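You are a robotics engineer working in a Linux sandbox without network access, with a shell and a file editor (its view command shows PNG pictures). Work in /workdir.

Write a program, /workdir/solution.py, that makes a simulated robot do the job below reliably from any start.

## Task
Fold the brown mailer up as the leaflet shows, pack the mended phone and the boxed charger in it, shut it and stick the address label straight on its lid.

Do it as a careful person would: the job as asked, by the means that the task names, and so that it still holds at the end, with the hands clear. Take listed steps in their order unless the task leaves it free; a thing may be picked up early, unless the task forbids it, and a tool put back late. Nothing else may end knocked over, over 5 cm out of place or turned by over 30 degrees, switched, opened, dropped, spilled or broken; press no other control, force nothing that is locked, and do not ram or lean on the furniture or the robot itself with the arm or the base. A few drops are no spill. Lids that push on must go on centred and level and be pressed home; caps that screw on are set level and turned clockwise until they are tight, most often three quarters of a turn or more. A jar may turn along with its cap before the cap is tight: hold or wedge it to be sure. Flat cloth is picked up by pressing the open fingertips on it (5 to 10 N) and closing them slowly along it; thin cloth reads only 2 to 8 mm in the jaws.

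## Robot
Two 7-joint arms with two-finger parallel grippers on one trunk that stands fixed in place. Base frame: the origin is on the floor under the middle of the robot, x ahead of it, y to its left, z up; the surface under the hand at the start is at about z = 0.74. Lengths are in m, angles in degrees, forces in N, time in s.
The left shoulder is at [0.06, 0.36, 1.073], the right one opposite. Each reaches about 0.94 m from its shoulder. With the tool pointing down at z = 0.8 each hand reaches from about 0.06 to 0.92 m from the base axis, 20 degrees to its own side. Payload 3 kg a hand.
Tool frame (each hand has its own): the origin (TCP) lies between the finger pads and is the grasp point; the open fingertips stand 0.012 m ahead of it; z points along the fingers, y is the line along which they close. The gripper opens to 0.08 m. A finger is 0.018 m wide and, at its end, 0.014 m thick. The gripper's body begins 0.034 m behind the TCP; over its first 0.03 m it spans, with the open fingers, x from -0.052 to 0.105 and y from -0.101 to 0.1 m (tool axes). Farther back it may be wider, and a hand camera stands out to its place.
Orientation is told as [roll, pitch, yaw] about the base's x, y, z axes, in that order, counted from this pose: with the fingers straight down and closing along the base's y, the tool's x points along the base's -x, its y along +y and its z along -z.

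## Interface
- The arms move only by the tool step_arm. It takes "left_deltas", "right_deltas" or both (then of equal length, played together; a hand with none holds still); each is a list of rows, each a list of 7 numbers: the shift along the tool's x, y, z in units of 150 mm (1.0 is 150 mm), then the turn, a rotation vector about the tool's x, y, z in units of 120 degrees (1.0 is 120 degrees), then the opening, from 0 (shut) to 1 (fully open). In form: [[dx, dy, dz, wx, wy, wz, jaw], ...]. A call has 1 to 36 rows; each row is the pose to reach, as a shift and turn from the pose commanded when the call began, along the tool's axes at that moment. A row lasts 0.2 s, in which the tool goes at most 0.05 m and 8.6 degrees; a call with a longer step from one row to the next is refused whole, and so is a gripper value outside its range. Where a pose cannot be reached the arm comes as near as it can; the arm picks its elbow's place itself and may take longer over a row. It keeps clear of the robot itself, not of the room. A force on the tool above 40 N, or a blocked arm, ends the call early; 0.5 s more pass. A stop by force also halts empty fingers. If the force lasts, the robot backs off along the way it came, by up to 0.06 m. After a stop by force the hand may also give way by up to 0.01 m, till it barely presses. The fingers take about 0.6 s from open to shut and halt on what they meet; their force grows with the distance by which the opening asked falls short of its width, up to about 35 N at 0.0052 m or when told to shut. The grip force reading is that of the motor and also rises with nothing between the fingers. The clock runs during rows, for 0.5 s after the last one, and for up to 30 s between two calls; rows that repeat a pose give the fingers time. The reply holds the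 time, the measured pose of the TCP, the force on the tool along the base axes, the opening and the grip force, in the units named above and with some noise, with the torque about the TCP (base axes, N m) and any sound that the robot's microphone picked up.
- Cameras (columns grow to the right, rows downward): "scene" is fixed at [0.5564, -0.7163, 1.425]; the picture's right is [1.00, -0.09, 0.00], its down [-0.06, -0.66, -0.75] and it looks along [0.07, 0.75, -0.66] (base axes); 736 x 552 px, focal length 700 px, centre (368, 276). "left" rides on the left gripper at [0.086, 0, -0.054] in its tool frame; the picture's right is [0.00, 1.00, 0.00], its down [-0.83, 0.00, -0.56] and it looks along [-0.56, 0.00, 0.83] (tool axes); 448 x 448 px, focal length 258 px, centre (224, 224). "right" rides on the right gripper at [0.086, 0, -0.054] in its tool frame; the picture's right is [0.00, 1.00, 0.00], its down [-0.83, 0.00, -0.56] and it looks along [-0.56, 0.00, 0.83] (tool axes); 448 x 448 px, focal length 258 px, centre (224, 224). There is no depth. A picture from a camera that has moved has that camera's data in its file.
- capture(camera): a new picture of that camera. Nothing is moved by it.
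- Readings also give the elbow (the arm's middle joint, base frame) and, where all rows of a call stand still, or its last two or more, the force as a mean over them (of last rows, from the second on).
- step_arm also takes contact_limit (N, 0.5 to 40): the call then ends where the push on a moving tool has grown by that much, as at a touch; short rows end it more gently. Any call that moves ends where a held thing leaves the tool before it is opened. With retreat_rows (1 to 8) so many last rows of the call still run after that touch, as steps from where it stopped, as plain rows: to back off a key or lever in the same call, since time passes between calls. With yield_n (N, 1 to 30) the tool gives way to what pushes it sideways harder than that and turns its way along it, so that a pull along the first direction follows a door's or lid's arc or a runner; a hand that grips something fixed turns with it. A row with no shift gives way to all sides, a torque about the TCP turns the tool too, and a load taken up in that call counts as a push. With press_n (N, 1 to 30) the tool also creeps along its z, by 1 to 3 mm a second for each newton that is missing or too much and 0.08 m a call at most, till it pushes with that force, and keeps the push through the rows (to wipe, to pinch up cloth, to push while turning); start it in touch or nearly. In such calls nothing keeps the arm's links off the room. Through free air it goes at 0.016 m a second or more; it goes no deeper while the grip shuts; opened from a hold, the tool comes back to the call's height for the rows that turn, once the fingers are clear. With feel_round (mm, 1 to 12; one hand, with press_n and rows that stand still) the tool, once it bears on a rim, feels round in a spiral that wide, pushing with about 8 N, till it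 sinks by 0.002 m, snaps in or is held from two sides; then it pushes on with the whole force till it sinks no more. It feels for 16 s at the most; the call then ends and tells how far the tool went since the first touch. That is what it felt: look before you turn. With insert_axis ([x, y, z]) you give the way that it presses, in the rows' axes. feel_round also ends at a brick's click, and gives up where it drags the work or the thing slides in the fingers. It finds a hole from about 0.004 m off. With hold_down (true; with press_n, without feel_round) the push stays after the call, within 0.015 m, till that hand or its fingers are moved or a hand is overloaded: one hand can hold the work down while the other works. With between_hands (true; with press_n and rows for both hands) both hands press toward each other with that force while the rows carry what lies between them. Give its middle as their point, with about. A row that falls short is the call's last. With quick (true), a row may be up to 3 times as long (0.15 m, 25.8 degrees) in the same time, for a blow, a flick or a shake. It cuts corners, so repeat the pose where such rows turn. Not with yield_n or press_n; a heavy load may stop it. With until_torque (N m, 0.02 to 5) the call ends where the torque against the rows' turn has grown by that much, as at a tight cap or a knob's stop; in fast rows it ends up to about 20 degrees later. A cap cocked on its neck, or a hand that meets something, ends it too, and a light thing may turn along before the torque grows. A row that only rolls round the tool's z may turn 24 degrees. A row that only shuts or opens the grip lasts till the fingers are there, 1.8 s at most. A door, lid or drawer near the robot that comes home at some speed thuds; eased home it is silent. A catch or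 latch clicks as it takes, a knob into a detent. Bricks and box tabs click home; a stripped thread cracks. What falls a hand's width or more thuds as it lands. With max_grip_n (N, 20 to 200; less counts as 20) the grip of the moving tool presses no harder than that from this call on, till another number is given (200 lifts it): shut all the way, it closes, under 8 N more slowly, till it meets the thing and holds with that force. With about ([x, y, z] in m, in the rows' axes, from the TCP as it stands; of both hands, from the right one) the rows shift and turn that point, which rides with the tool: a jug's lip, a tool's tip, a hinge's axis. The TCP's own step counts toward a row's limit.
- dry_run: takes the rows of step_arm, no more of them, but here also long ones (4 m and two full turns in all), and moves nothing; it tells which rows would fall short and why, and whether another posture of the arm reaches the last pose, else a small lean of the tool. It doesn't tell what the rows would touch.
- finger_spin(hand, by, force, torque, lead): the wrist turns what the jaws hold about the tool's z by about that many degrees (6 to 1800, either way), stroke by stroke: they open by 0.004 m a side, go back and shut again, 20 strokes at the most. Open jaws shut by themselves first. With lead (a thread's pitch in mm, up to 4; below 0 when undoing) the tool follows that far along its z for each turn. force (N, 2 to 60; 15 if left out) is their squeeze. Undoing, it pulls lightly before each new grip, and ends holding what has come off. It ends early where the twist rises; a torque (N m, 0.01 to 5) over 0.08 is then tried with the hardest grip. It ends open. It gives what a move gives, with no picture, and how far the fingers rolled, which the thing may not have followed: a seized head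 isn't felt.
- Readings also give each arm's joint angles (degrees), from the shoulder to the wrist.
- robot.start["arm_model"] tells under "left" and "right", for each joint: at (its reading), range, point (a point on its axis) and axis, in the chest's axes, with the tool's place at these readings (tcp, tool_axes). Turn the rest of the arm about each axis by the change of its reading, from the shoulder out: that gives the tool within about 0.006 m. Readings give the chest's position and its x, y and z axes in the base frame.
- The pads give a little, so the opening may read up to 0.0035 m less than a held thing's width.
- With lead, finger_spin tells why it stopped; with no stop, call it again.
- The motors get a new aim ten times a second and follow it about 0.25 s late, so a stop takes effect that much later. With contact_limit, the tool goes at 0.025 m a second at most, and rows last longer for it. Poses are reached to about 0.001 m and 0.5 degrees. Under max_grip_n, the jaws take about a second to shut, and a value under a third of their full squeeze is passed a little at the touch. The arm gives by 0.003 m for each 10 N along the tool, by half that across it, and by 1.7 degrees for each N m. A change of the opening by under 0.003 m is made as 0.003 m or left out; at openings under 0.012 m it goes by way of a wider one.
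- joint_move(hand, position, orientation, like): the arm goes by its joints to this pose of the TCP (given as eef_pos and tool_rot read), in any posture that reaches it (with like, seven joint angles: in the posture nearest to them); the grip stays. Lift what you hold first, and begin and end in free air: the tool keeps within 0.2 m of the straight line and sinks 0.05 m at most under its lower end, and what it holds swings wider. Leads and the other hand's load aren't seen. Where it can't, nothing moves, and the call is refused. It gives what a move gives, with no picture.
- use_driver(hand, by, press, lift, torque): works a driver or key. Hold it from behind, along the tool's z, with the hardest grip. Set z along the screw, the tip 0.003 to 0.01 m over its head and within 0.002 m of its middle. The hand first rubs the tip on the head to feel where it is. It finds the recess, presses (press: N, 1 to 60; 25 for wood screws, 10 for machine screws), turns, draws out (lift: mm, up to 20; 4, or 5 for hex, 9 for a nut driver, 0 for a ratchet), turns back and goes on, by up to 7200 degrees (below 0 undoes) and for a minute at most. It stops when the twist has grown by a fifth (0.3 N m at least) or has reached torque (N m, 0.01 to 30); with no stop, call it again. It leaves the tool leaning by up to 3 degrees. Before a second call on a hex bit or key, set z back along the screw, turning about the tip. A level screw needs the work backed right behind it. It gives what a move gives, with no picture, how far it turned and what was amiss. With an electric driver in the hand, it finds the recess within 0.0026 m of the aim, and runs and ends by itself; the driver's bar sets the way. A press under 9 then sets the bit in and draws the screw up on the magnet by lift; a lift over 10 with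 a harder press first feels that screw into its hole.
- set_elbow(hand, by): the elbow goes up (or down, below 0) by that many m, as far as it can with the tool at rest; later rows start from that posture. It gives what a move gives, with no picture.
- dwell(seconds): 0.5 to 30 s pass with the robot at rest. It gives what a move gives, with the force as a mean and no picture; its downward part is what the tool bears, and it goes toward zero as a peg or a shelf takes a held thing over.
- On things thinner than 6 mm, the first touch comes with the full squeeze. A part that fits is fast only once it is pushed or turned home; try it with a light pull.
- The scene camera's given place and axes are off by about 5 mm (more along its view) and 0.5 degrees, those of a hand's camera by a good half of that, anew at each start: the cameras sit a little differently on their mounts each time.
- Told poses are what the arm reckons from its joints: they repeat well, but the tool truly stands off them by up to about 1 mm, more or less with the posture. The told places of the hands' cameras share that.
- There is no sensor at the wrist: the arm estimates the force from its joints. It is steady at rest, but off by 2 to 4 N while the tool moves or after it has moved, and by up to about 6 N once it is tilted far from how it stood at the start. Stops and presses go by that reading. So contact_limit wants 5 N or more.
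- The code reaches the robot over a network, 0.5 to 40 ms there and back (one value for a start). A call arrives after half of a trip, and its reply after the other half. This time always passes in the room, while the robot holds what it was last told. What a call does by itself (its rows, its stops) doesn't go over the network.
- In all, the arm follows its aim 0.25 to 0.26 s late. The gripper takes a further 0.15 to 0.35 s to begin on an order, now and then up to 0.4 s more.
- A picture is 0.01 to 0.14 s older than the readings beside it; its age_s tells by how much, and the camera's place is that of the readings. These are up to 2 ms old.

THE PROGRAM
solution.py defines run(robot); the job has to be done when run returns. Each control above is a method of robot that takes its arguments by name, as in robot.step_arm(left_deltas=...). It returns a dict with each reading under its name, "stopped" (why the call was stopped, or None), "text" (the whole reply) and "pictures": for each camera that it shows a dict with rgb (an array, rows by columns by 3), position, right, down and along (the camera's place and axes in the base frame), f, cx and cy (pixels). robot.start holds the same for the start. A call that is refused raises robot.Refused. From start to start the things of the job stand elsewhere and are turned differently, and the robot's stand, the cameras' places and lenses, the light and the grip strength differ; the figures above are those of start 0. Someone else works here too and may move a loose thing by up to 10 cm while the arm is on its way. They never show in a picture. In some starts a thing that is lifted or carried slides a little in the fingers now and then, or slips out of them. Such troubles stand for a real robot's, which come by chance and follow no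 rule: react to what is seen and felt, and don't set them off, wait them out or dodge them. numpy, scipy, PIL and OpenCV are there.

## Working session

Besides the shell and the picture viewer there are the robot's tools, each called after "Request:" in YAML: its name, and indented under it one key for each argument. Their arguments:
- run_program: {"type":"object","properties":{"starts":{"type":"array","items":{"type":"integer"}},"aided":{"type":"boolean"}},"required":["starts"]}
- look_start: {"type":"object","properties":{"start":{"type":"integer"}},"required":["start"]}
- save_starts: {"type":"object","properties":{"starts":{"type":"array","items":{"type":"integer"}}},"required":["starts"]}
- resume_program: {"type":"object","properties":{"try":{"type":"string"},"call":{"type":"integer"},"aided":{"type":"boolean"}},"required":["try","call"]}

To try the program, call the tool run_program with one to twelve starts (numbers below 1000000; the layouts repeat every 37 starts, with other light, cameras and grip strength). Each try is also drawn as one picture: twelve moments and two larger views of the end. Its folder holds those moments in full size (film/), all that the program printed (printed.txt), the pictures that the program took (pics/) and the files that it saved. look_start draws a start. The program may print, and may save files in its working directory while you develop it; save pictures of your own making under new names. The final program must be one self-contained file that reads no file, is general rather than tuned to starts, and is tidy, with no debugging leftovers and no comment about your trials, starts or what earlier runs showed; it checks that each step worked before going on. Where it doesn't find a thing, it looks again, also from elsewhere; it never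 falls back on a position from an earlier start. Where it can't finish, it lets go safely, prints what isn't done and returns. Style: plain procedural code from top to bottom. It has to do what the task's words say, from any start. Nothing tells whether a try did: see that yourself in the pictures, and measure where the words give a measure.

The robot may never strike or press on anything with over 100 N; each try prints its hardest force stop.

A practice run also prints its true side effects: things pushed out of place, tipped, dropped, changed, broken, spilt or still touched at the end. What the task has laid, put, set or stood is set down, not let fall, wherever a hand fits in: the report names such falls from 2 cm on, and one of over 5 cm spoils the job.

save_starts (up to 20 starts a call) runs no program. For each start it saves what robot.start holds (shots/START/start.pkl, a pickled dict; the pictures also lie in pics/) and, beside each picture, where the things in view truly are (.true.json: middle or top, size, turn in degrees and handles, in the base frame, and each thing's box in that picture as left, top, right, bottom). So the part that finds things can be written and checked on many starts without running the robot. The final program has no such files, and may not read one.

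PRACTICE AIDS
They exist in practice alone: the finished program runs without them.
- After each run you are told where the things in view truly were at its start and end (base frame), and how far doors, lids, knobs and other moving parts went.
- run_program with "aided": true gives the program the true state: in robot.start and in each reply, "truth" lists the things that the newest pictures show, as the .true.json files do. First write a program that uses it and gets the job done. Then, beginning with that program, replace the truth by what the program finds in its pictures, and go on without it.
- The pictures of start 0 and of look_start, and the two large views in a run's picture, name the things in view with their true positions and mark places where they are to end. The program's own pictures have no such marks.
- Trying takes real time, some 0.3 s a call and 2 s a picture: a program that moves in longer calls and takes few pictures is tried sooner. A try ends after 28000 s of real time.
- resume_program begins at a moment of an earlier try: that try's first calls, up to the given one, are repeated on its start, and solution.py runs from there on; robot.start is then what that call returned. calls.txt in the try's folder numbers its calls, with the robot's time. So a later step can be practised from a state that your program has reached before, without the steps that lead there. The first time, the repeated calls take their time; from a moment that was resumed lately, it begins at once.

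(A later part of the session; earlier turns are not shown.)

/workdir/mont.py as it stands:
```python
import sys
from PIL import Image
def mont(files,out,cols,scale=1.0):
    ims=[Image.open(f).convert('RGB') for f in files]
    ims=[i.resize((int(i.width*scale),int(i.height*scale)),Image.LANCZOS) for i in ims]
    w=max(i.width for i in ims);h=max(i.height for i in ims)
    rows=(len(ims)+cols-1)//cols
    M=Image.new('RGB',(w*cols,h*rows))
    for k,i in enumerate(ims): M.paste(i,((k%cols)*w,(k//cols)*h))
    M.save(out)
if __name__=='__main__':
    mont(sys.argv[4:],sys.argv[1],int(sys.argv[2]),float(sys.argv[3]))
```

```bash
cd /workdir; python3 - <<'E'
import json,pickle
for s in range(37):
    T={}
    for c in ['scene','left','right']:
        for t in json.load(open(f'shots/{s}/pics/000_{c}.true.json'))['things']: T[t['name']]=t
    o=f'{s:2d}'
    for n in ['brown mailer','mended phone','boxed charger','address label']:
        t=T.get(n)
        o+=f" | {n[:6]} {t['centre'][0]:.3f} {t['centre'][1]:6.3f} {t['centre'][2]:.3f} {t['yaw']:5.0f}" if t else ' | -'
    print(o)
E
python3 - <<'E'
from PIL import Image
i=Image.open('/workdir/shots/5/pics/000_scene.png').crop((440,100,710,380)).resize((1350,1400),Image.LANCZOS); i.save('/workdir/view/a.png')
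E
```

```text
 0 | brown  0.581 -0.056 0.741   -66 | mended 0.752  0.208 0.748   139 | boxed  0.518  0.295 0.749   -17 | addres 0.704 -0.329 0.815   -78
 1 | brown  0.560  0.035 0.741  -138 | mended 0.604  0.222 0.748  -102 | boxed  0.828  0.197 0.749    37 | addres 0.502 -0.303 0.815   -93
 2 | brown  0.515 -0.114 0.741   -87 | mended 0.464  0.164 0.748  -140 | boxed  0.675  0.098 0.749   -34 | addres 0.684 -0.370 0.815   -94
 3 | brown  0.493 -0.096 0.741   -59 | mended 0.536  0.194 0.748  -104 | boxed  0.756  0.147 0.749    36 | addres 0.648 -0.375 0.815   -91
 4 | brown  0.479  0.057 0.741   -85 | mended 0.520  0.332 0.748    98 | boxed  0.719  0.254 0.749   -60 | addres 0.659 -0.254 0.815   -70
 5 | brown  0.569 -0.129 0.741  -129 | mended 0.561  0.184 0.748   136 | boxed  0.758  0.176 0.749   -27 | addres 0.497 -0.406 0.815   -84
 6 | brown  0.663 -0.154 0.741   -21 | mended 0.591  0.156 0.748  -174 | boxed  0.694  0.200 0.749   155 | addres 0.570 -0.370 0.815   -98
 7 | brown  0.705  0.112 0.741   114 | mended 0.573  0.376 0.748    95 | boxed  0.523  0.278 0.749   163 | addres 0.763 -0.244 0.815   -61
 8 | brown  0.521 -0.092 0.741   -80 | mended 0.464  0.195 0.748  -169 | boxed  0.599  0.167 0.749    50 | addres 0.651 -0.333 0.815  -117
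 9 | brown  0.587 -0.108 0.741  -101 | mended 0.550  0.211 0.748  -123 | boxed  0.791  0.109 0.749    11 | addres 0.599 -0.434 0.815   -67
10 | brown  0.496  0.000 0.741   -56 | mended 0.722  0.212 0.748  -109 | boxed  0.458  0.260 0.749   118 | addres 0.598 -0.279 0.815   -62
11 | brown  0.641 -0.198 0.741  -113 | mended 0.615  0.157 0.748   120 | boxed  0.805  0.063 0.749   -88 | addres 0.761 -0.457 0.815   -76
12 | brown  0.510 -0.202 0.741  -103 | mended 0.502  0.123 0.748    77 | boxed  0.673  0.049 0.749   115 | addres 0.524 -0.486 0.815   -55
13 | brown  0.518 -0.164 0.741  -106 | mended 0.630  0.142 0.748     4 | boxed  0.741  0.093 0.749   -91 | addres 0.653 -0.420 0.815   -95
14 | brown  0.500 -0.093 0.741   -85 | mended 0.491  0.188 0.748   144 | boxed  0.694  0.146 0.749    28 | addres 0.701 -0.389 0.815  -119
15 | brown  0.491  0.018 0.741  -120 | mended 0.665  0.235 0.748   -82 | boxed  0.435  0.243 0.749    53 | addres 0.542 -0.293 0.815   -92
16 | brown  0.638 -0.045 0.741   170 | mended 0.582  0.139 0.748    95 | boxed  0.761  0.146 0.749    29 | addres 0.642 -0.434 0.815   -72
17 | brown  0.600 -0.088 0.742    37 | mended 0.447  0.191 0.748    84 | boxed  0.698  0.138 0.749   164 | addres 0.570 -0.398 0.815   -98
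18 | brown  0.549 -0.123 0.741   -91 | mended 0.530  0.200 0.748  -121 | boxed  0.804  0.152 0.749    55 | addres 0.672 -0.424 0.815   -76
19 | brown  0.419 -0.113 0.741   -98 | mended 0.437  0.142 0.748   -76 | boxed  0.646  0.107 0.749    30 | addres 0.384 -0.476 0.815   -97
20 | brown  0.600 -0.148 0.741   117 | mended 0.465  0.088 0.748   127 | boxed  0.725  0.044 0.749    47 | addres 0.502 -0.437 0.815   -90
21 | brown  0.585 -0.081 0.741  -100 | mended 0.601  0.210 0.748    -7 | boxed  0.777  0.155 0.749    23 | addres 0.720 -0.388 0.815   -74
22 | brown  0.613 -0.180 0.741   -72 | mended 0.529  0.141 0.748  -110 | boxed  0.673  0.165 0.749    78 | addres 0.497 -0.459 0.815   -59
23 | brown  0.460 -0.089 0.741   -82 | mended 0.540  0.131 0.748    52 | boxed  0.395  0.214 0.749   148 | addres 0.597 -0.350 0.815   -67
24 | brown  0.636 -0.082 0.741    29 | mended 0.566  0.244 0.748  -115 | boxed  0.696  0.248 0.749   -21 | addres 0.687 -0.350 0.815   -71
25 | brown  0.455 -0.011 0.741   -70 | mended 0.656  0.228 0.748  -121 | boxed  0.521  0.293 0.749    55 | addres 0.446 -0.300 0.815  -103
26 | brown  0.609  0.014 0.741   -64 | mended 0.526  0.298 0.748   122 | boxed  0.661  0.241 0.749   162 | addres 0.553 -0.334 0.815   -86
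27 | brown  0.489 -0.149 0.741   -89 | mended 0.512  0.135 0.748   -62 | boxed  0.681  0.058 0.749   -14 | addres 0.649 -0.447 0.815  -117
28 | brown  0.487 -0.043 0.741   145 | mended 0.451  0.185 0.748    45 | boxed  0.723  0.081 0.749  -137 | addres 0.436 -0.397 0.815  -102
29 | brown  0.490 -0.025 0.741  -120 | mended 0.575  0.267 0.748    94 | boxed  0.696  0.195 0.749  -166 | addres 0.631 -0.298 0.815   -81
30 | brown  0.532 -0.119 0.741  -138 | mended 0.541  0.147 0.748   173 | boxed  0.809  0.085 0.749   -90 | addres 0.625 -0.474 0.815   -81
31 | brown  0.613 -0.119 0.741   -64 | mended 0.519  0.198 0.748  -125 | boxed  0.700  0.159 0.749    51 | addres 0.693 -0.425 0.815   -95
32 | brown  0.554 -0.051 0.741  -104 | mended 0.550  0.257 0.748   -71 | boxed  0.831  0.232 0.749   -56 | addres 0.710 -0.385 0.815   -63
33 | brown  0.603 -0.095 0.741  -103 | mended 0.650  0.181 0.748    98 | boxed  0.818  0.073 0.749     9 | addres 0.786 -0.457 0.815   -53
34 | brown  0.583  0.034 0.741   -90 | mended 0.657  0.289 0.748  -148 | boxed  0.833  0.226 0.749    32 | addres 0.734 -0.276 0.815  -120
35 | brown  0.540  0.030 0.741  -145 | mended 0.479  0.270 0.748   -94 | boxed  0.694  0.265 0.749    58 | addres 0.666 -0.348 0.815   -68
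36 | brown  0.642 -0.189 0.741    38 | mended 0.750  0.185 0.748   -29 | boxed  0.579  0.196 0.749     9 | addres 0.660 -0.398 0.815   -97
```

View /workdir/view/a.png

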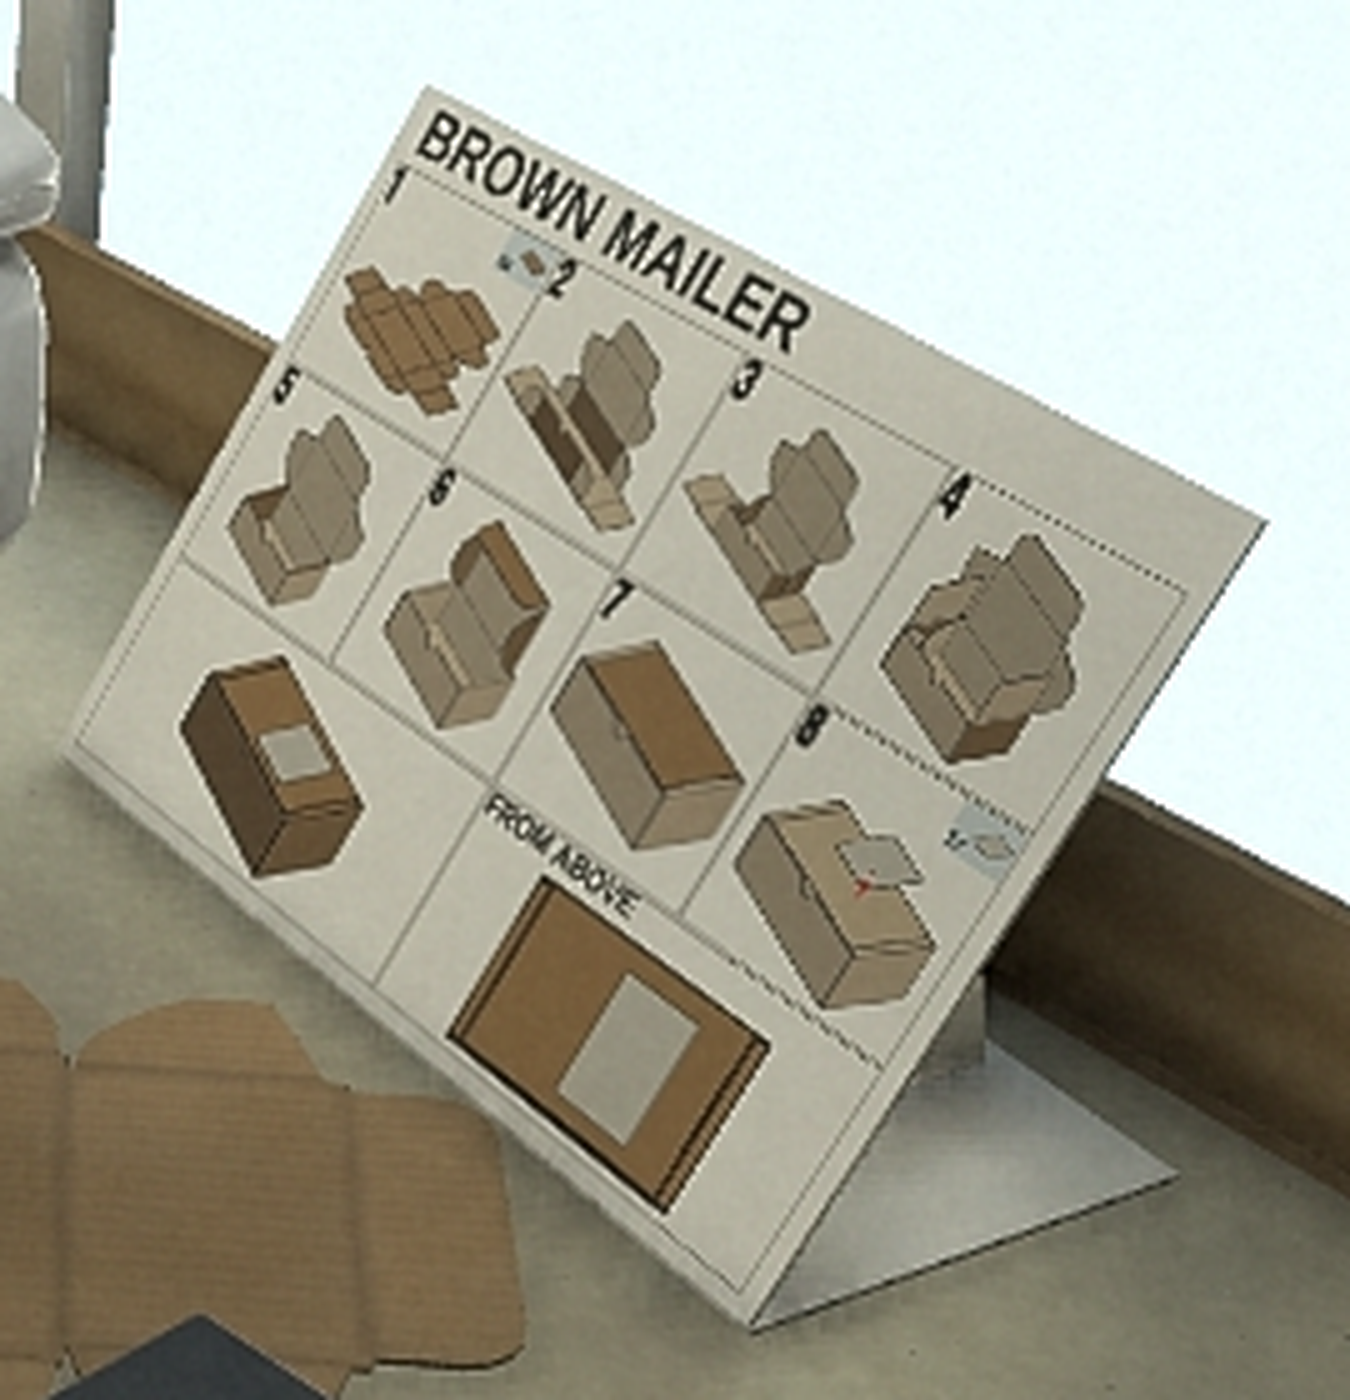

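```bash
cd /workdir; python3 - <<'E'
import json,pickle,numpy as np,collections
A=collections.defaultdict(list)
names=set()
for s in range(37):
    T={}
    for c in ['scene','left','right']:
        for t in json.load(open(f'shots/{s}/pics/000_{c}.true.json'))['things']: T[t['name']]=t
    names|=set(T)
    m=T['brown mailer'];c=np.array(m['centre']);y=np.radians(m['yaw'])
    R=np.array([[np.cos(y),-np.sin(y),0],[np.sin(y),np.cos(y),0],[0,0,1]])
    for n,t in T.items():
        if 'moves' in t and 'mailer' in n:
            h=t.get('handles',[[np.nan]*3])[0]
            A[n].append(np.r_[(t['centre']-c)@R,(t['pivot']-c)@R,np.array(t['axis'])@R/1000,(h-c)@R,np.array(t['shut_open'])/1000,t['now']/1000])
np.set_printoptions(precision=1,suppress=True,linewidth=200)
for n,a in sorted(A.items()):
    a=np.array(a)*1000
    print(f'{n[13:]:18s}',len(a),np.nanmean(a,0))
print(names)
E
```

```text
back wall          11 [-0.  80.7  0.  -0.1 51.6  0.   1.   0.   0.   nan  nan  nan 90.   0.   0. ]
front wall         18 [ -0.  -80.2   0.   -0.1 -51.4   0.   -1.    0.    0.    nan   nan   nan  90.    0.    0. ]
left back ear      14 [-109.8   79.3    0.   -87.4   81.4    0.     0.     1.     0.  -126.7   75.2    0.    90.     0.     0. ]
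left front ear     14 [-110.1  -79.1    0.   -87.6  -81.2    0.     0.     1.     0.  -127.   -75.3    0.    90.     0.     0. ]
left inner wall    26 [-183.9    0.1    0.  -155.6    0.1    0.     0.     1.     0.  -204.8    0.1    0.    90.     0.     0. ]
left lid wing      10 [-100.2  159.9    0.   -79.1  158.     0.     0.     1.     0.  -120.   170.3    0.    90.     0.     0. ]
left outer wall    18 [-120.    0.    0.  -91.   -0.    0.    0.    1.    0.   nan   nan   nan   90.    0.    0.]
left wall top      22 [-152.4    0.     0.  -148.9    0.1    0.     0.     1.     0.     nan    nan    nan   90.     0.     0. ]
lid                7 [ -0.2 159.5   0.   -0.2 109.4   0.    1.    0.    0.    nan   nan   nan  90.    0.    0. ]
right back ear     26 [110.   79.    0.   87.5  81.2   0.   -0.   -1.    0.  127.   75.2   0.   90.    0.    0. ]
right front ear    25 [109.8 -79.1   0.   87.3 -81.2   0.   -0.   -1.    0.  126.8 -75.3   0.   90.    0.    0. ]
right inner wall   27 [183.9  -0.1   0.  155.6  -0.1   0.   -0.   -1.    0.  204.6  -0.2   0.   90.    0.    0. ]
right lid wing     19 [100.9 159.5   0.   79.7 157.6   0.   -0.   -1.    0.  120.8 169.7   0.   90.    0.    0. ]
right outer wall   24 [120.   -0.2   0.   90.8  -0.2   0.   -0.   -1.    0.    nan   nan   nan  90.    0.    0. ]
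right wall top     26 [152.3  -0.2   0.  148.8  -0.2   0.   -0.   -1.    0.    nan   nan   nan  90.    0.    0. ]
tuck flap          8 [ -0.4 234.6   0.   -0.4 209.1   0.    1.    0.    0.   -0.6 252.2   0.   90.    0.    0. ]
{'brown mailer left outer wall', 'brown mailer left front ear', 'boxed charger', 'label feeder', 'brown mailer right wall top', 'keypad', 'display module', 'brown mailer left inner wall', 'brown mailer left wall top', 'brown mailer inside', 'front shell', 'brown mailer front wall', 'earpiece', 'brown mailer right lid wing', 'brown mailer right inner wall', 'brown mailer left back ear', 'brown mailer lid', 'main board', 'parts rest', 'brown mailer right outer wall', 'brown mailer tuck flap', 'brown mailer right back ear', 'brown mailer left lid wing', 'brown mailer', 'mended phone', 'brown mailer right front ear', 'address label', 'brown mailer back wall'}<stdin>:18: RuntimeWarning: Mean of empty slice
```

```bash
cd /workdir; which gcc g++ cc clang; python3 -c "
import numpy,scipy,cv2,PIL;print(numpy.__version__,scipy.__version__,cv2.__version__,PIL.__version__)
import pkgutil;print([m.name for m in pkgutil.iter_modules() if 'site-packages' in str(m.module_finder)])"
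mkdir -p dev; cat > dev/lib0.py <<'E'
import numpy as np, cv2, time, pickle
from scipy.spatial.transform import Rotation as Rot
np.set_printoptions(precision=4, suppress=True, linewidth=200)
R0 = np.diag([-1., 1., -1.])
HANDS = ('left', 'right')
class S: pass
def rpy(r, p, y): return Rot.from_euler('xyz', [r, p, y], degrees=True).as_matrix() @ R0
def rx(a): return Rot.from_euler('x', a, degrees=True).as_matrix()
def ry(a): return Rot.from_euler('y', a, degrees=True).as_matrix()
def rz(a): return Rot.from_euler('z', a, degrees=True).as_matrix()
def V(*a): return np.array(a, float)
def init(robot):
    S.robot = robot; S.last = robot.start; S.cmd = {}; S.truth = {}
    for h in HANDS:
        p, R = pose(h); S.cmd[h] = [p, R, min(1, S.last[h + '_finger_gap'] / .08)]
    note(robot.start)
def note(r):
    S.last = r
    for t in (r.get('truth') or []): S.truth[t['name']] = t
    return r
def pose(h): return np.array(S.last[h + '_eef_pos']), rpy(*S.last[h + '_tool_rot'])
def force(h): return np.array(S.last[h + '_wrist_force'])
def cap(c):
    r = note(S.robot.capture(camera=c)); return r['pictures'][c]
def dense(h, way, step, turn):
    p, R, j = S.cmd[h]; out = []
    for w in way:
        q = p if w[0] is None else np.array(w[0], float)
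        Q = R if len(w) < 2 or w[1] is None else w[1]
        k = j if len(w) < 3 or w[2] is None else w[2]
        rv = Rot.from_matrix(R.T @ Q).as_rotvec()
        n = max(1, int(np.ceil(max(np.linalg.norm(q - p) / step, np.degrees(np.linalg.norm(rv)) / turn) - 1e-6)))
        for i in range(1, n + 1):
            out.append((p + (q - p) * i / n, R @ Rot.from_rotvec(rv * i / n).as_matrix(), k))
        p, R, j = q, Q, k
    return out
def move(left=None, right=None, step=.04, turn=8., **kw):
    paths = {h: dense(h, w, step, turn) for h, w in (('left', left), ('right', right)) if w}
    n = max(len(p) for p in paths.values())
    for p in paths.values(): p += [p[-1]] * (n - len(p))
    for a in range(0, n, 36):
        args = {}
        for h, path in paths.items():
            p, R, _ = S.cmd[h]
            args[h + '_deltas'] = [[*map(float, R.T @ (q - p) / .15), *map(float, np.degrees(Rot.from_matrix(R.T @ Q).as_rotvec()) / 120), float(k)] for q, Q, k in path[a:a + 36]]
        r = note(S.robot.step_arm(**args, **kw))
        for h, path in paths.items():
            S.cmd[h] = list(path[a:a + 36][-1])
            p, R = pose(h)
            if r['stopped'] or kw.get('press_n') or np.linalg.norm(p - S.cmd[h][0]) > .012:
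                if not r['stopped'] and not kw.get('press_n'): print('SHORT', h, p - S.cmd[h][0], r['text'][:300])
                S.cmd[h][:2] = p, R
        if r['stopped']:
            print('STOP', r['stopped']); break
    return r
def go(h, *way, **kw): return move(**{h: list(way)}, **kw)
def angles():
    return ' '.join(f"{''.join(w[0] for w in n.split()[2:]) + n.split()[-1][1]}={t['now']:.0f}" for n, t in sorted(S.truth.items()) if 'moves' in t and 'mailer' in n)
E
cat > dev/e1.py <<'E'
def run(robot):
    t=time.time()
    print(type(robot.start.get('truth')), [m for m in dir(robot) if m[0]!='_'])
    init(robot)
    print(robot.start['truth'])
    r=go('left',([.50,.25,.95],R0,1))
    print(r['text'], r.keys(), r['pictures'].keys(), time.time()-t)
    r=go('right',([.66,-.07,1.0],rpy(0,-30,0),1)); cap('right')
    r=go('right',([.72,-.07,.98],rpy(0,-30,0),1)); cap('right')
    r=go('right',([.62,-.06,1.0],rpy(0,34,0),1)); cap('right')
    r=go('right',([.62,-.15,.86],rpy(0,34,0),1)); cap('right')
    r=go('right',([.72,-.32,.9],rpy(0,34,0),1)); cap('right')
    r=go('right',([.62,-.33,.83],rpy(0,-30,0),1)); cap('right')
    r=go('right',([.5,-.10,.95],rpy(0,0,0),0))
    r=go('left',([.5,.12,.90],rpy(0,0,0),1),([.5,.12,.90],rpy(-60,0,0)@rz(-90),1)); cap('left');cap('scene')
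    print(S.last['text'])
    print(time.time()-t)
E
cat dev/lib0.py dev/e1.py > solution.py
```

```text
2.3.5 1.16.1 4.12.0 12.3.0
['OpenGL', 'PIL', 'absl', 'etils', 'fsspec', 'glfw', 'importlib_resources', 'mujoco', 'numpy', 'scipy', 'typing_extensions', 'zipp']which: no gcc in (/usr/local/sbin:/usr/local/bin:/usr/sbin:/usr/bin:/sbin:/bin)
which: no g++ in (/usr/local/sbin:/usr/local/bin:/usr/sbin:/usr/bin:/sbin:/bin)
which: no cc in (/usr/local/sbin:/usr/local/bin:/usr/sbin:/usr/bin:/sbin:/bin)
which: no clang in (/usr/local/sbin:/usr/local/bin:/usr/sbin:/usr/bin:/sbin:/bin)
```

Request:
run_program:
  starts: [0]
  aided: true

```text
start 0: the program ran to its end; ended at 18 s after 17 calls; force stops 0; side effects: none; picture: runs/003_start0/film.png
truly, at the start (base frame, m): brown mailer middle [0.581, -0.056, 0.741], turned -66.0 degrees; mended phone middle [0.752, 0.208, 0.748], turned 139.0 degrees; brown mailer inside top [0.584, -0.055, 0.743], turned -66.0 degrees; boxed charger middle [0.518, 0.295, 0.749], turned -17.0 degrees; address label middle [0.704, -0.329, 0.815], turned -78.0 degrees; brown mailer right wall top middle [0.642, -0.196, 0.741], turned to -0.0 degrees (shut 90.0, open 0.0); brown mailer right inner wall middle [0.655, -0.224, 0.741], turned to -0.0 degrees (shut 90.0, open 0.0); brown mailer right outer wall middle [0.629, -0.166, 0.741], turned to -0.0 degrees (shut 90.0, open 0.0); brown mailer right front ear middle [0.553, -0.189, 0.741], turned to -0.0 degrees (shut 90.0, open 0.0); label feeder middle [0.748, -0.32, 0.777], turned -78.0 degrees; brown mailer right back ear middle [0.697, -0.125, 0.741], turned to 0.0 degrees (shut 90.0, open 0.0); brown mailer front wall middle [0.507, -0.089, 0.741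], turned to 0.0 degrees (shut 90.0, open 0.0); brown mailer right lid wing middle [0.767, -0.084, 0.741], turned to 0.0 degrees (shut 90.0, open 0.0); brown mailer back wall middle [0.655, -0.024, 0.741], turned to -0.0 degrees (shut 90.0, open 0.0); brown mailer left inner wall middle [0.506, 0.112, 0.741], turned to -0.0 degrees (shut 90.0, open 0.0); display module middle [0.51, 0.42, 0.754], turned 90.0 degrees
truly, at the end (base frame, m): brown mailer middle [0.581, -0.056, 0.741], turned -66.0 degrees; mended phone middle [0.752, 0.208, 0.748], turned 139.0 degrees; brown mailer inside top [0.584, -0.055, 0.743], turned -66.0 degrees; boxed charger middle [0.518, 0.295, 0.749], turned -17.0 degrees; address label middle [0.704, -0.329, 0.815], turned -78.0 degrees; brown mailer left inner wall middle [0.506, 0.112, 0.741], turned to -0.0 degrees (shut 90.0, open 0.0); brown mailer left wall top middle [0.519, 0.083, 0.741], turned to -0.0 degrees (shut 90.0, open 0.0); brown mailer left outer wall middle [0.532, 0.054, 0.741], turned to -0.0 degrees (shut 90.0, open 0.0); brown mailer left front ear middle [0.464, 0.012, 0.741], turned to -0.0 degrees (shut 90.0, open 0.0); brown mailer left back ear middle [0.609, 0.076, 0.741], turned to 0.0 degrees (shut 90.0, open 0.0); brown mailer front wall middle [0.507, -0.089, 0.741], turned to 0.0 degrees (shut 90.0, open 0.0); brown mailer right front ear middle [0.553, -0.189, 0.741], turned to -0.0 degrees (shut 90.0, open 0.0); brown mailer left lid wing middle [0.686, 0.1, 0.741], turned to 0.0 degrees (shut 90.0, open 0.0); brown mailer right outer wall middle [0.629, -0.166, 0.741], turned to -0.0 degrees (shut 90.0, open 0.0); brown mailer back wall middle [0.655, -0.024, 0.741], turned to -0.0 degrees (shut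 90.0, open 0.0); brown mailer right wall top middle [0.642, -0.196, 0.741], turned to -0.0 degrees (shut 90.0, open 0.0)
truly, parts that move: brown mailer right wall top turns from 90 (shut) to 0 (open) degrees: -0 at the start, -0 to -0 on the way, -0 at the end; brown mailer right inner wall turns from 90 (shut) to 0 (open) degrees: -0 at the start, -0 to -0 on the way, -0 at the end; brown mailer right outer wall turns from 90 (shut) to 0 (open) degrees: -0 at the start, -0 to -0 on the way, -0 at the end; brown mailer right front ear turns from 90 (shut) to 0 (open) degrees: -0 at the start, -0 to -0 on the way, -0 at the end; brown mailer right back ear turns from 90 (shut) to 0 (open) degrees: 0 at the start, 0 to 0 on the way, 0 at the end; brown mailer front wall turns from 90 (shut) to 0 (open) degrees: 0 at the start, 0 to 0 on the way, 0 at the end; brown mailer right lid wing turns from 90 (shut) to 0 (open) degrees: 0 at the start, 0 to 0 on the way, 0 at the end; brown mailer back wall turns from 90 (shut) to 0 (open) degrees: -0 at the start, -0 to -0 on the way, -0 at the end
: 0, 'foot_top_z': [0.74, 0.815]}, {'name': 'brown mailer right back ear', 'centre': [0.697, -0.125, 0.741], 'handles': [[0.701, -0.142, 0.741]], 'moves': 'turns', 'axis': [-0.91, -0.4, 0.0], 'pivot': [0.69, -0.103, 0.741], 'now': 0.0, 'shut_open': [90.0, 0.0]}, {'name': 'brown mailer front wall', 'centre': [0.507, -0.089, 0.741], 'moves': 'turns', 'axis': [-0.4, 0.91, 0.0], 'pivot': [0.534, -0.077, 0.741], 'now': 0.0, 'shut_open': [90.0, 0.0]}, {'name': 'brown mailer right lid wing', 'centre': [0.767, -0.084, 0.741], 'handles': [[0.785, -0.098, 0.741]], 'moves': 'turns', 'axis': [-0.91, -0.4, 0.0], 'pivot': [0.757, -0.065, 0.741], 'now': 0.0, 'shut_open': [90.0, 0.0]}, {'name':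 'brown mailer back wall', 'centre': [0.655, -0.024, 0.741], 'moves': 'turns', 'axis': [0.4, -0.91, 0.0], 'pivot': [0.628, -0.035, 0.741], 'now': -0.0, 'shut_open': [90.0, 0.0]}, {'name': 'brown mailer left inner wall', 'centre': [0.506, 0.112, 0.741], 'handles': [[0.498, 0.131, 0.741]], 'moves': 'turns', 'axis': [0.91, 0.4, 0.0], 'pivot': [0.518, 0.086, 0.741], 'now': -0.0, 'shut_open': [90.0, 0.0]}, {'name': 'display module', 'centre': [0.51, 0.42, 0.754], 'size': [0.035, 0.043, 0.005], 'yaw': 90.0, 'tilt': 0, 'foot_top_z': [0.752, 0.757]}]
clock: 1.2
left_eef_pos: [0.4993, 0.2501, 0.9499]
left_tool_rot: [0.0, -0.1, 0.0]
left_wrist_force: [2.3, 0.2, 1.9]
left_ft_torque: [-0.05, 0.2, -0.05]
left_finger_gap: 0.08
left_finger_force: 0.0
left_joint angles: [6.8, -5.3, 7.2, 144.8, 1.0, 40.4, 13.3]
left_elbow: [0.1108, 0.343, 1.395]
right_eef_pos: [0.6389, -0.2047, 1.0008]
right_tool_rot: [0.0, 0.0, 0.0]
right_wrist_force: [-0.2, 0.0, 0.7]
right_ft_torque: [0.01, 0.02, -0.03]
right_finger_gap: 0.08
right_finger_force: 0.0
right_joint angles: [10.5, 12.9, 4.8, 112.5, -1.3, 54.6, 15.9]
right_elbow: [0.207, -0.3261, 1.3632]
left joints allow a turn about the tool's z of: [220.0, -100.0]
chest position: [-0.0002, -0.0001, 1.073]
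chest axes: [[1.0, 0.0, 0.0002], [0.0, 1.0, 0.0], [-0.0002, 0.0, 1.0]] dict_keys(['stopped', 'text', 'clock', 'left_eef_pos', 'left_tool_rot', 'left_wrist_force', 'left_ft_torque', 'left_finger_gap', 'left_finger_force', 'left_joint angles', 'left_elbow', 'right_eef_pos', 'right_tool_rot', 'right_wrist_force', 'right_ft_torque', 'right_finger_gap', 'right_finger_force', 'right_joint angles', 'right_elbow', "left joints allow a turn about the tool's z of", 'chest position', 'chest axes', 'truth', 'pictures']) dict_keys([]) 0.6001877784729004
taken
14.240808248519897
```

```bash
cd /workdir; ls -R runs/003_start0; cat runs/003_start0/calls.txt; python3 mont.py view/a.png 3 1.4 $(ls runs/003_start0/pics/*_right.png | tail -6)
```

```text
runs/003_start0:
calls.txt
film
film.png
pics
printed.txt
solution.py

runs/003_start0/film:
00_0s.png
01_0s.png
02_6s.png
03_6s.png
04_12s.png
05_12s.png
06_18s.png
07_18s.png
08_18s.png
09_18s.png
10_18s.png
11_18s.png

runs/003_start0/pics:
000_left.json
000_left.png
000_right.json
000_right.png
000_scene.json
000_scene.png
003_right.json
003_right.png
005_right.json
005_right.png
008_right.json
008_right.png
010_right.json
010_right.png
012_right.json
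012_right.png
015_right.json
015_right.png
019_left.json
019_left.png
020_scene.json
020_scene.png
1 1.2 s step_arm
2 2.5 s step_arm
3 2.5 s capture
4 3.5 s step_arm
5 3.5 s capture
6 5.7 s step_arm
7 5.7 s capture
8 7.3 s step_arm
9 7.3 s capture
10 9.1 s step_arm
11 9.1 s capture
12 11.5 s step_arm
13 11.6 s capture
14 13.9 s step_arm
15 18.0 s step_arm
16 18.1 s capture
17 18.1 s capture
```

View /workdir/view/a.png

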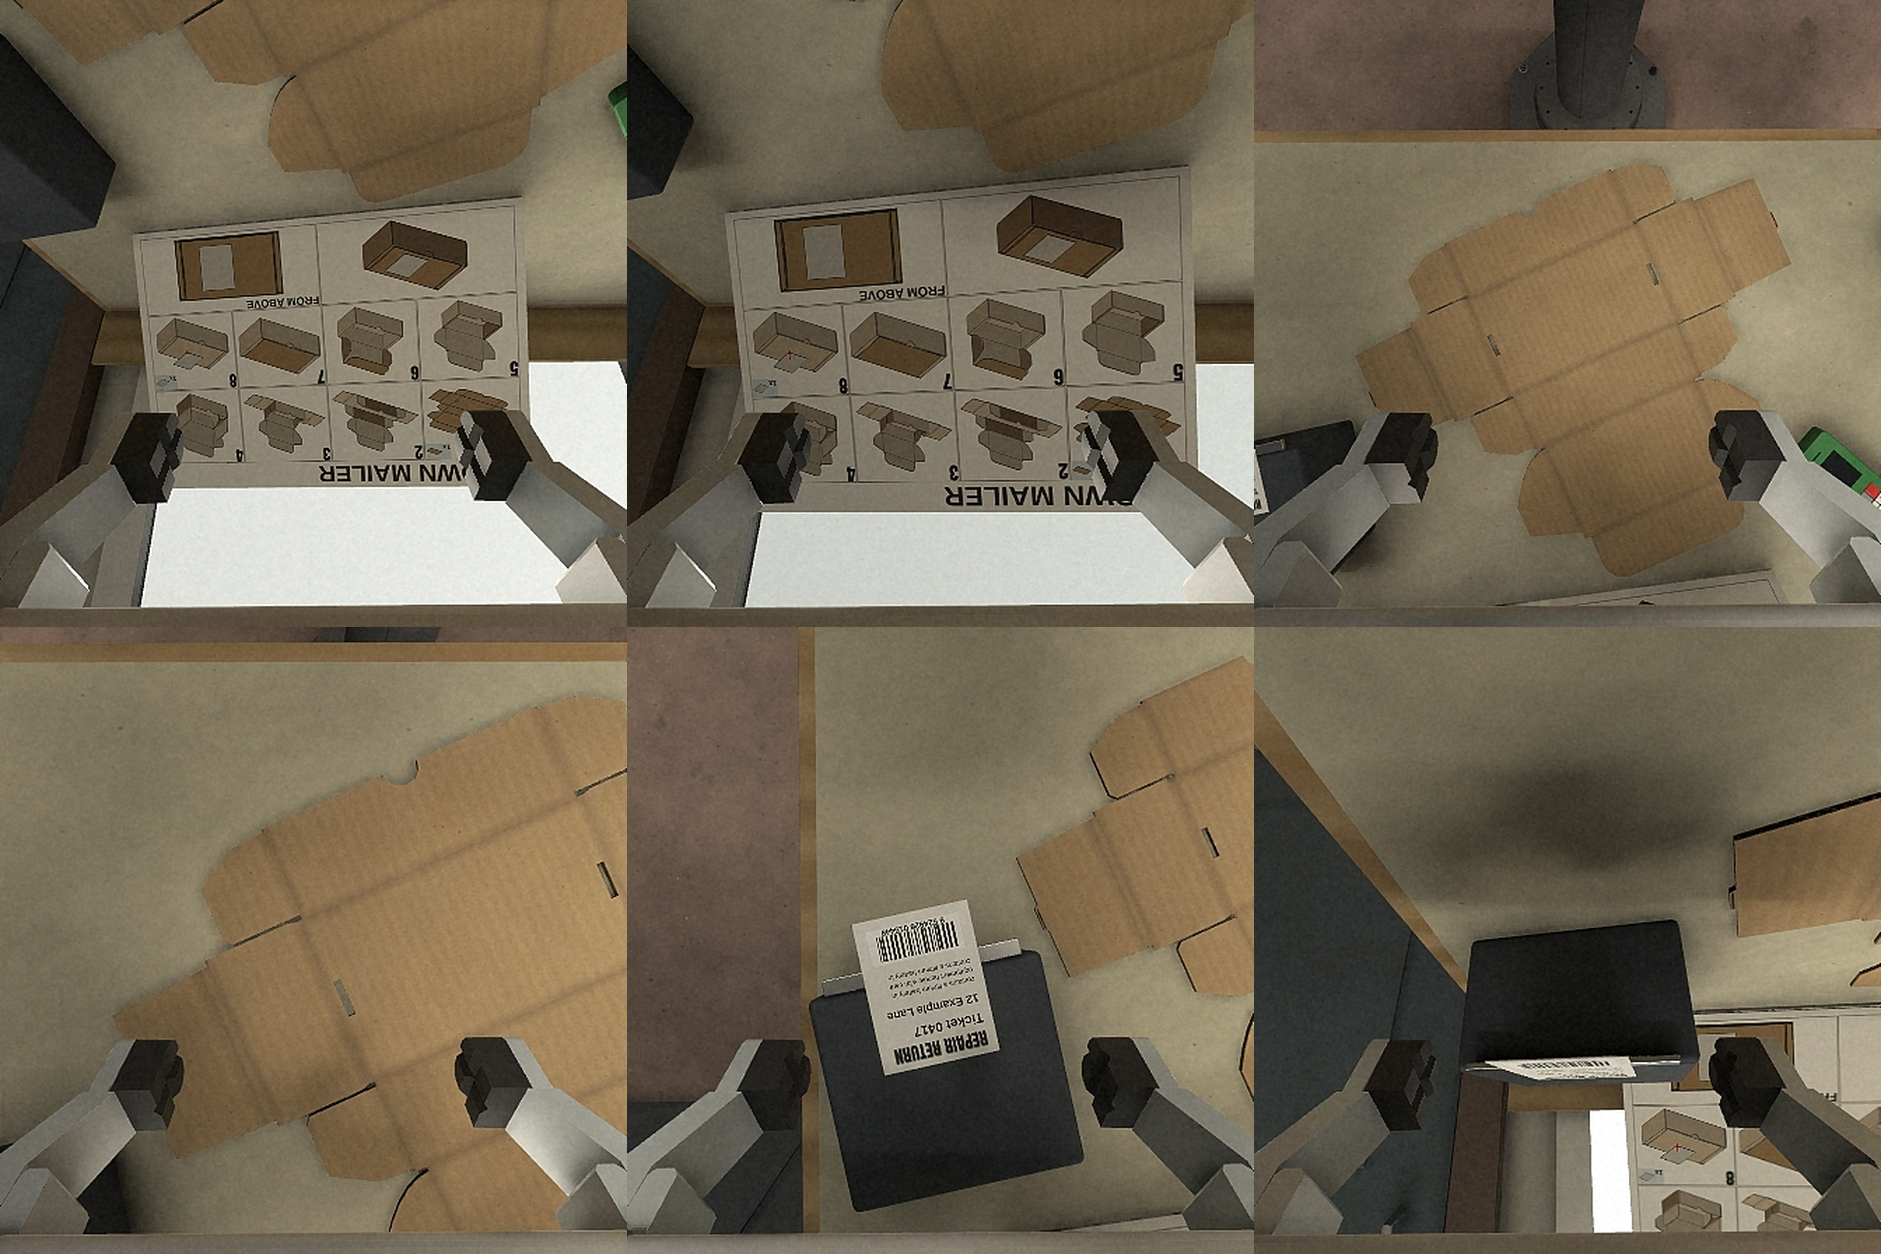

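View /workdir/runs/003_start0/film.png

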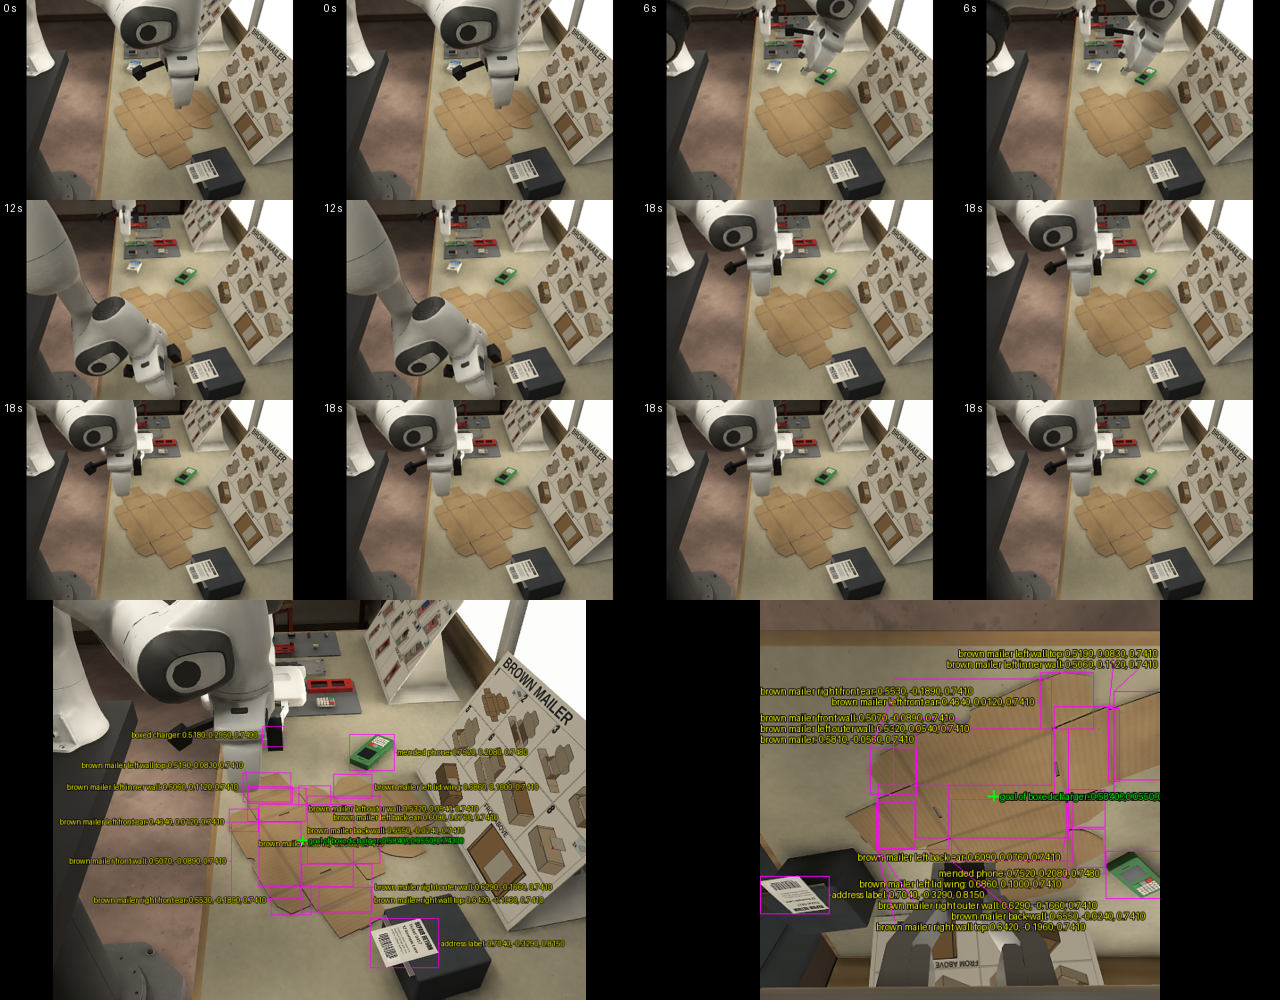

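```bash
cd /workdir; cat runs/003_start0/printed.txt | tail -28 | cut -c1-300; cat > dev/tools.py <<'E'
import json,numpy as np,cv2
from PIL import Image
def load(f):
    d=json.load(open(f[:-4]+'.json')); d={k:np.array(v) for k,v in d.items()}
    d['rgb']=np.array(Image.open(f).convert('RGB')); return d
def proj(c,P):
    q=P-c['position']; z=q@c['along']
    return np.stack([c['cx']+c['f']*(q@c['right'])/z, c['cy']+c['f']*(q@c['down'])/z],-1)
def rect(c,o,ex,ey,xs,ys):
    X,Y=np.meshgrid(xs,ys); P=o+X[...,None]*ex+Y[...,None]*ey
    u=proj(c,P).astype(np.float32)-.5
    return cv2.remap(c['rgb'],u[...,0],u[...,1],cv2.INTER_CUBIC)
E
python3 - <<'E'
import sys; sys.path.insert(0,'dev')
from tools import *
y=np.radians(-66.2); ex=np.array([np.cos(y),np.sin(y),0]); ey=np.array([-np.sin(y),np.cos(y),0])
c=load('runs/003_start0/pics/008_right.png')
xs=np.arange(-.23,.23,.00033333); ys=np.arange(.28,-.13,-.00033333)
im=rect(c,np.array([.581,-.056,.743]),ex,ey,xs,ys).copy()
for v in range(-220,230,20):
    u=int((v+230)*3); cv2.line(im,(u,0),(u,12),(255,255,255)); cv2.putText(im,str(v),(u-12,26),0,.4,(255,255,255))
for v in range(-120,280,20):
    u=int((280-v)*3); cv2.line(im,(0,u),(12,u),(255,255,255)); cv2.putText(im,str(v),(14,u+4),0,.4,(255,255,255))
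Image.fromarray(im).save('view/a.png')
i=Image.open('runs/003_start0/pics/005_right.png').crop((60,110,420,380)).rotate(180).resize((1800,1350),Image.LANCZOS).point(lambda v:min(255,v*1.6)); i.save('view/b.png')
E
```

```text
<class 'list'> ['Refused', 'start']
[{'name': 'brown mailer', 'centre': [0.581, -0.056, 0.741], 'size': [0.181, 0.103, 0.003], 'yaw': -66.0, 'tilt': 0, 'foot_top_z': [0.74, 0.743]}, {'name': 'mended phone', 'centre': [0.752, 0.208, 0.748], 'size': [0.05, 0.118, 0.017], 'yaw': 139.0, 'tilt': 0, 'foot_top_z': [0.74, 0.757]}, {'name': 'b
clock: 1.2
left_eef_pos: [0.4993, 0.2501, 0.9499]
left_tool_rot: [0.0, -0.1, 0.0]
left_wrist_force: [2.3, 0.2, 1.9]
left_ft_torque: [-0.05, 0.2, -0.05]
left_finger_gap: 0.08
left_finger_force: 0.0
left_joint angles: [6.8, -5.3, 7.2, 144.8, 1.0, 40.4, 13.3]
left_elbow: [0.1108, 0.343, 1.395]
right_eef_pos: [0.6389, -0.2047, 1.0008]
right_tool_rot: [0.0, 0.0, 0.0]
right_wrist_force: [-0.2, 0.0, 0.7]
right_ft_torque: [0.01, 0.02, -0.03]
right_finger_gap: 0.08
right_finger_force: 0.0
right_joint angles: [10.5, 12.9, 4.8, 112.5, -1.3, 54.6, 15.9]
right_elbow: [0.207, -0.3261, 1.3632]
left joints allow a turn about the tool's z of: [220.0, -100.0]
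chest position: [-0.0002, -0.0001, 1.073]
chest axes: [[1.0, 0.0, 0.0002], [0.0, 1.0, 0.0], [-0.0002, 0.0, 1.0]] dict_keys(['stopped', 'text', 'clock', 'left_eef_pos', 'left_tool_rot', 'left_wrist_force', 'left_ft_torque', 'left_finger_gap', 'left_finger_force', 'left_joint angles', 'left_elbow', 'right_eef_pos', 'right_tool_rot', 'right_wr
taken
14.240808248519897
```

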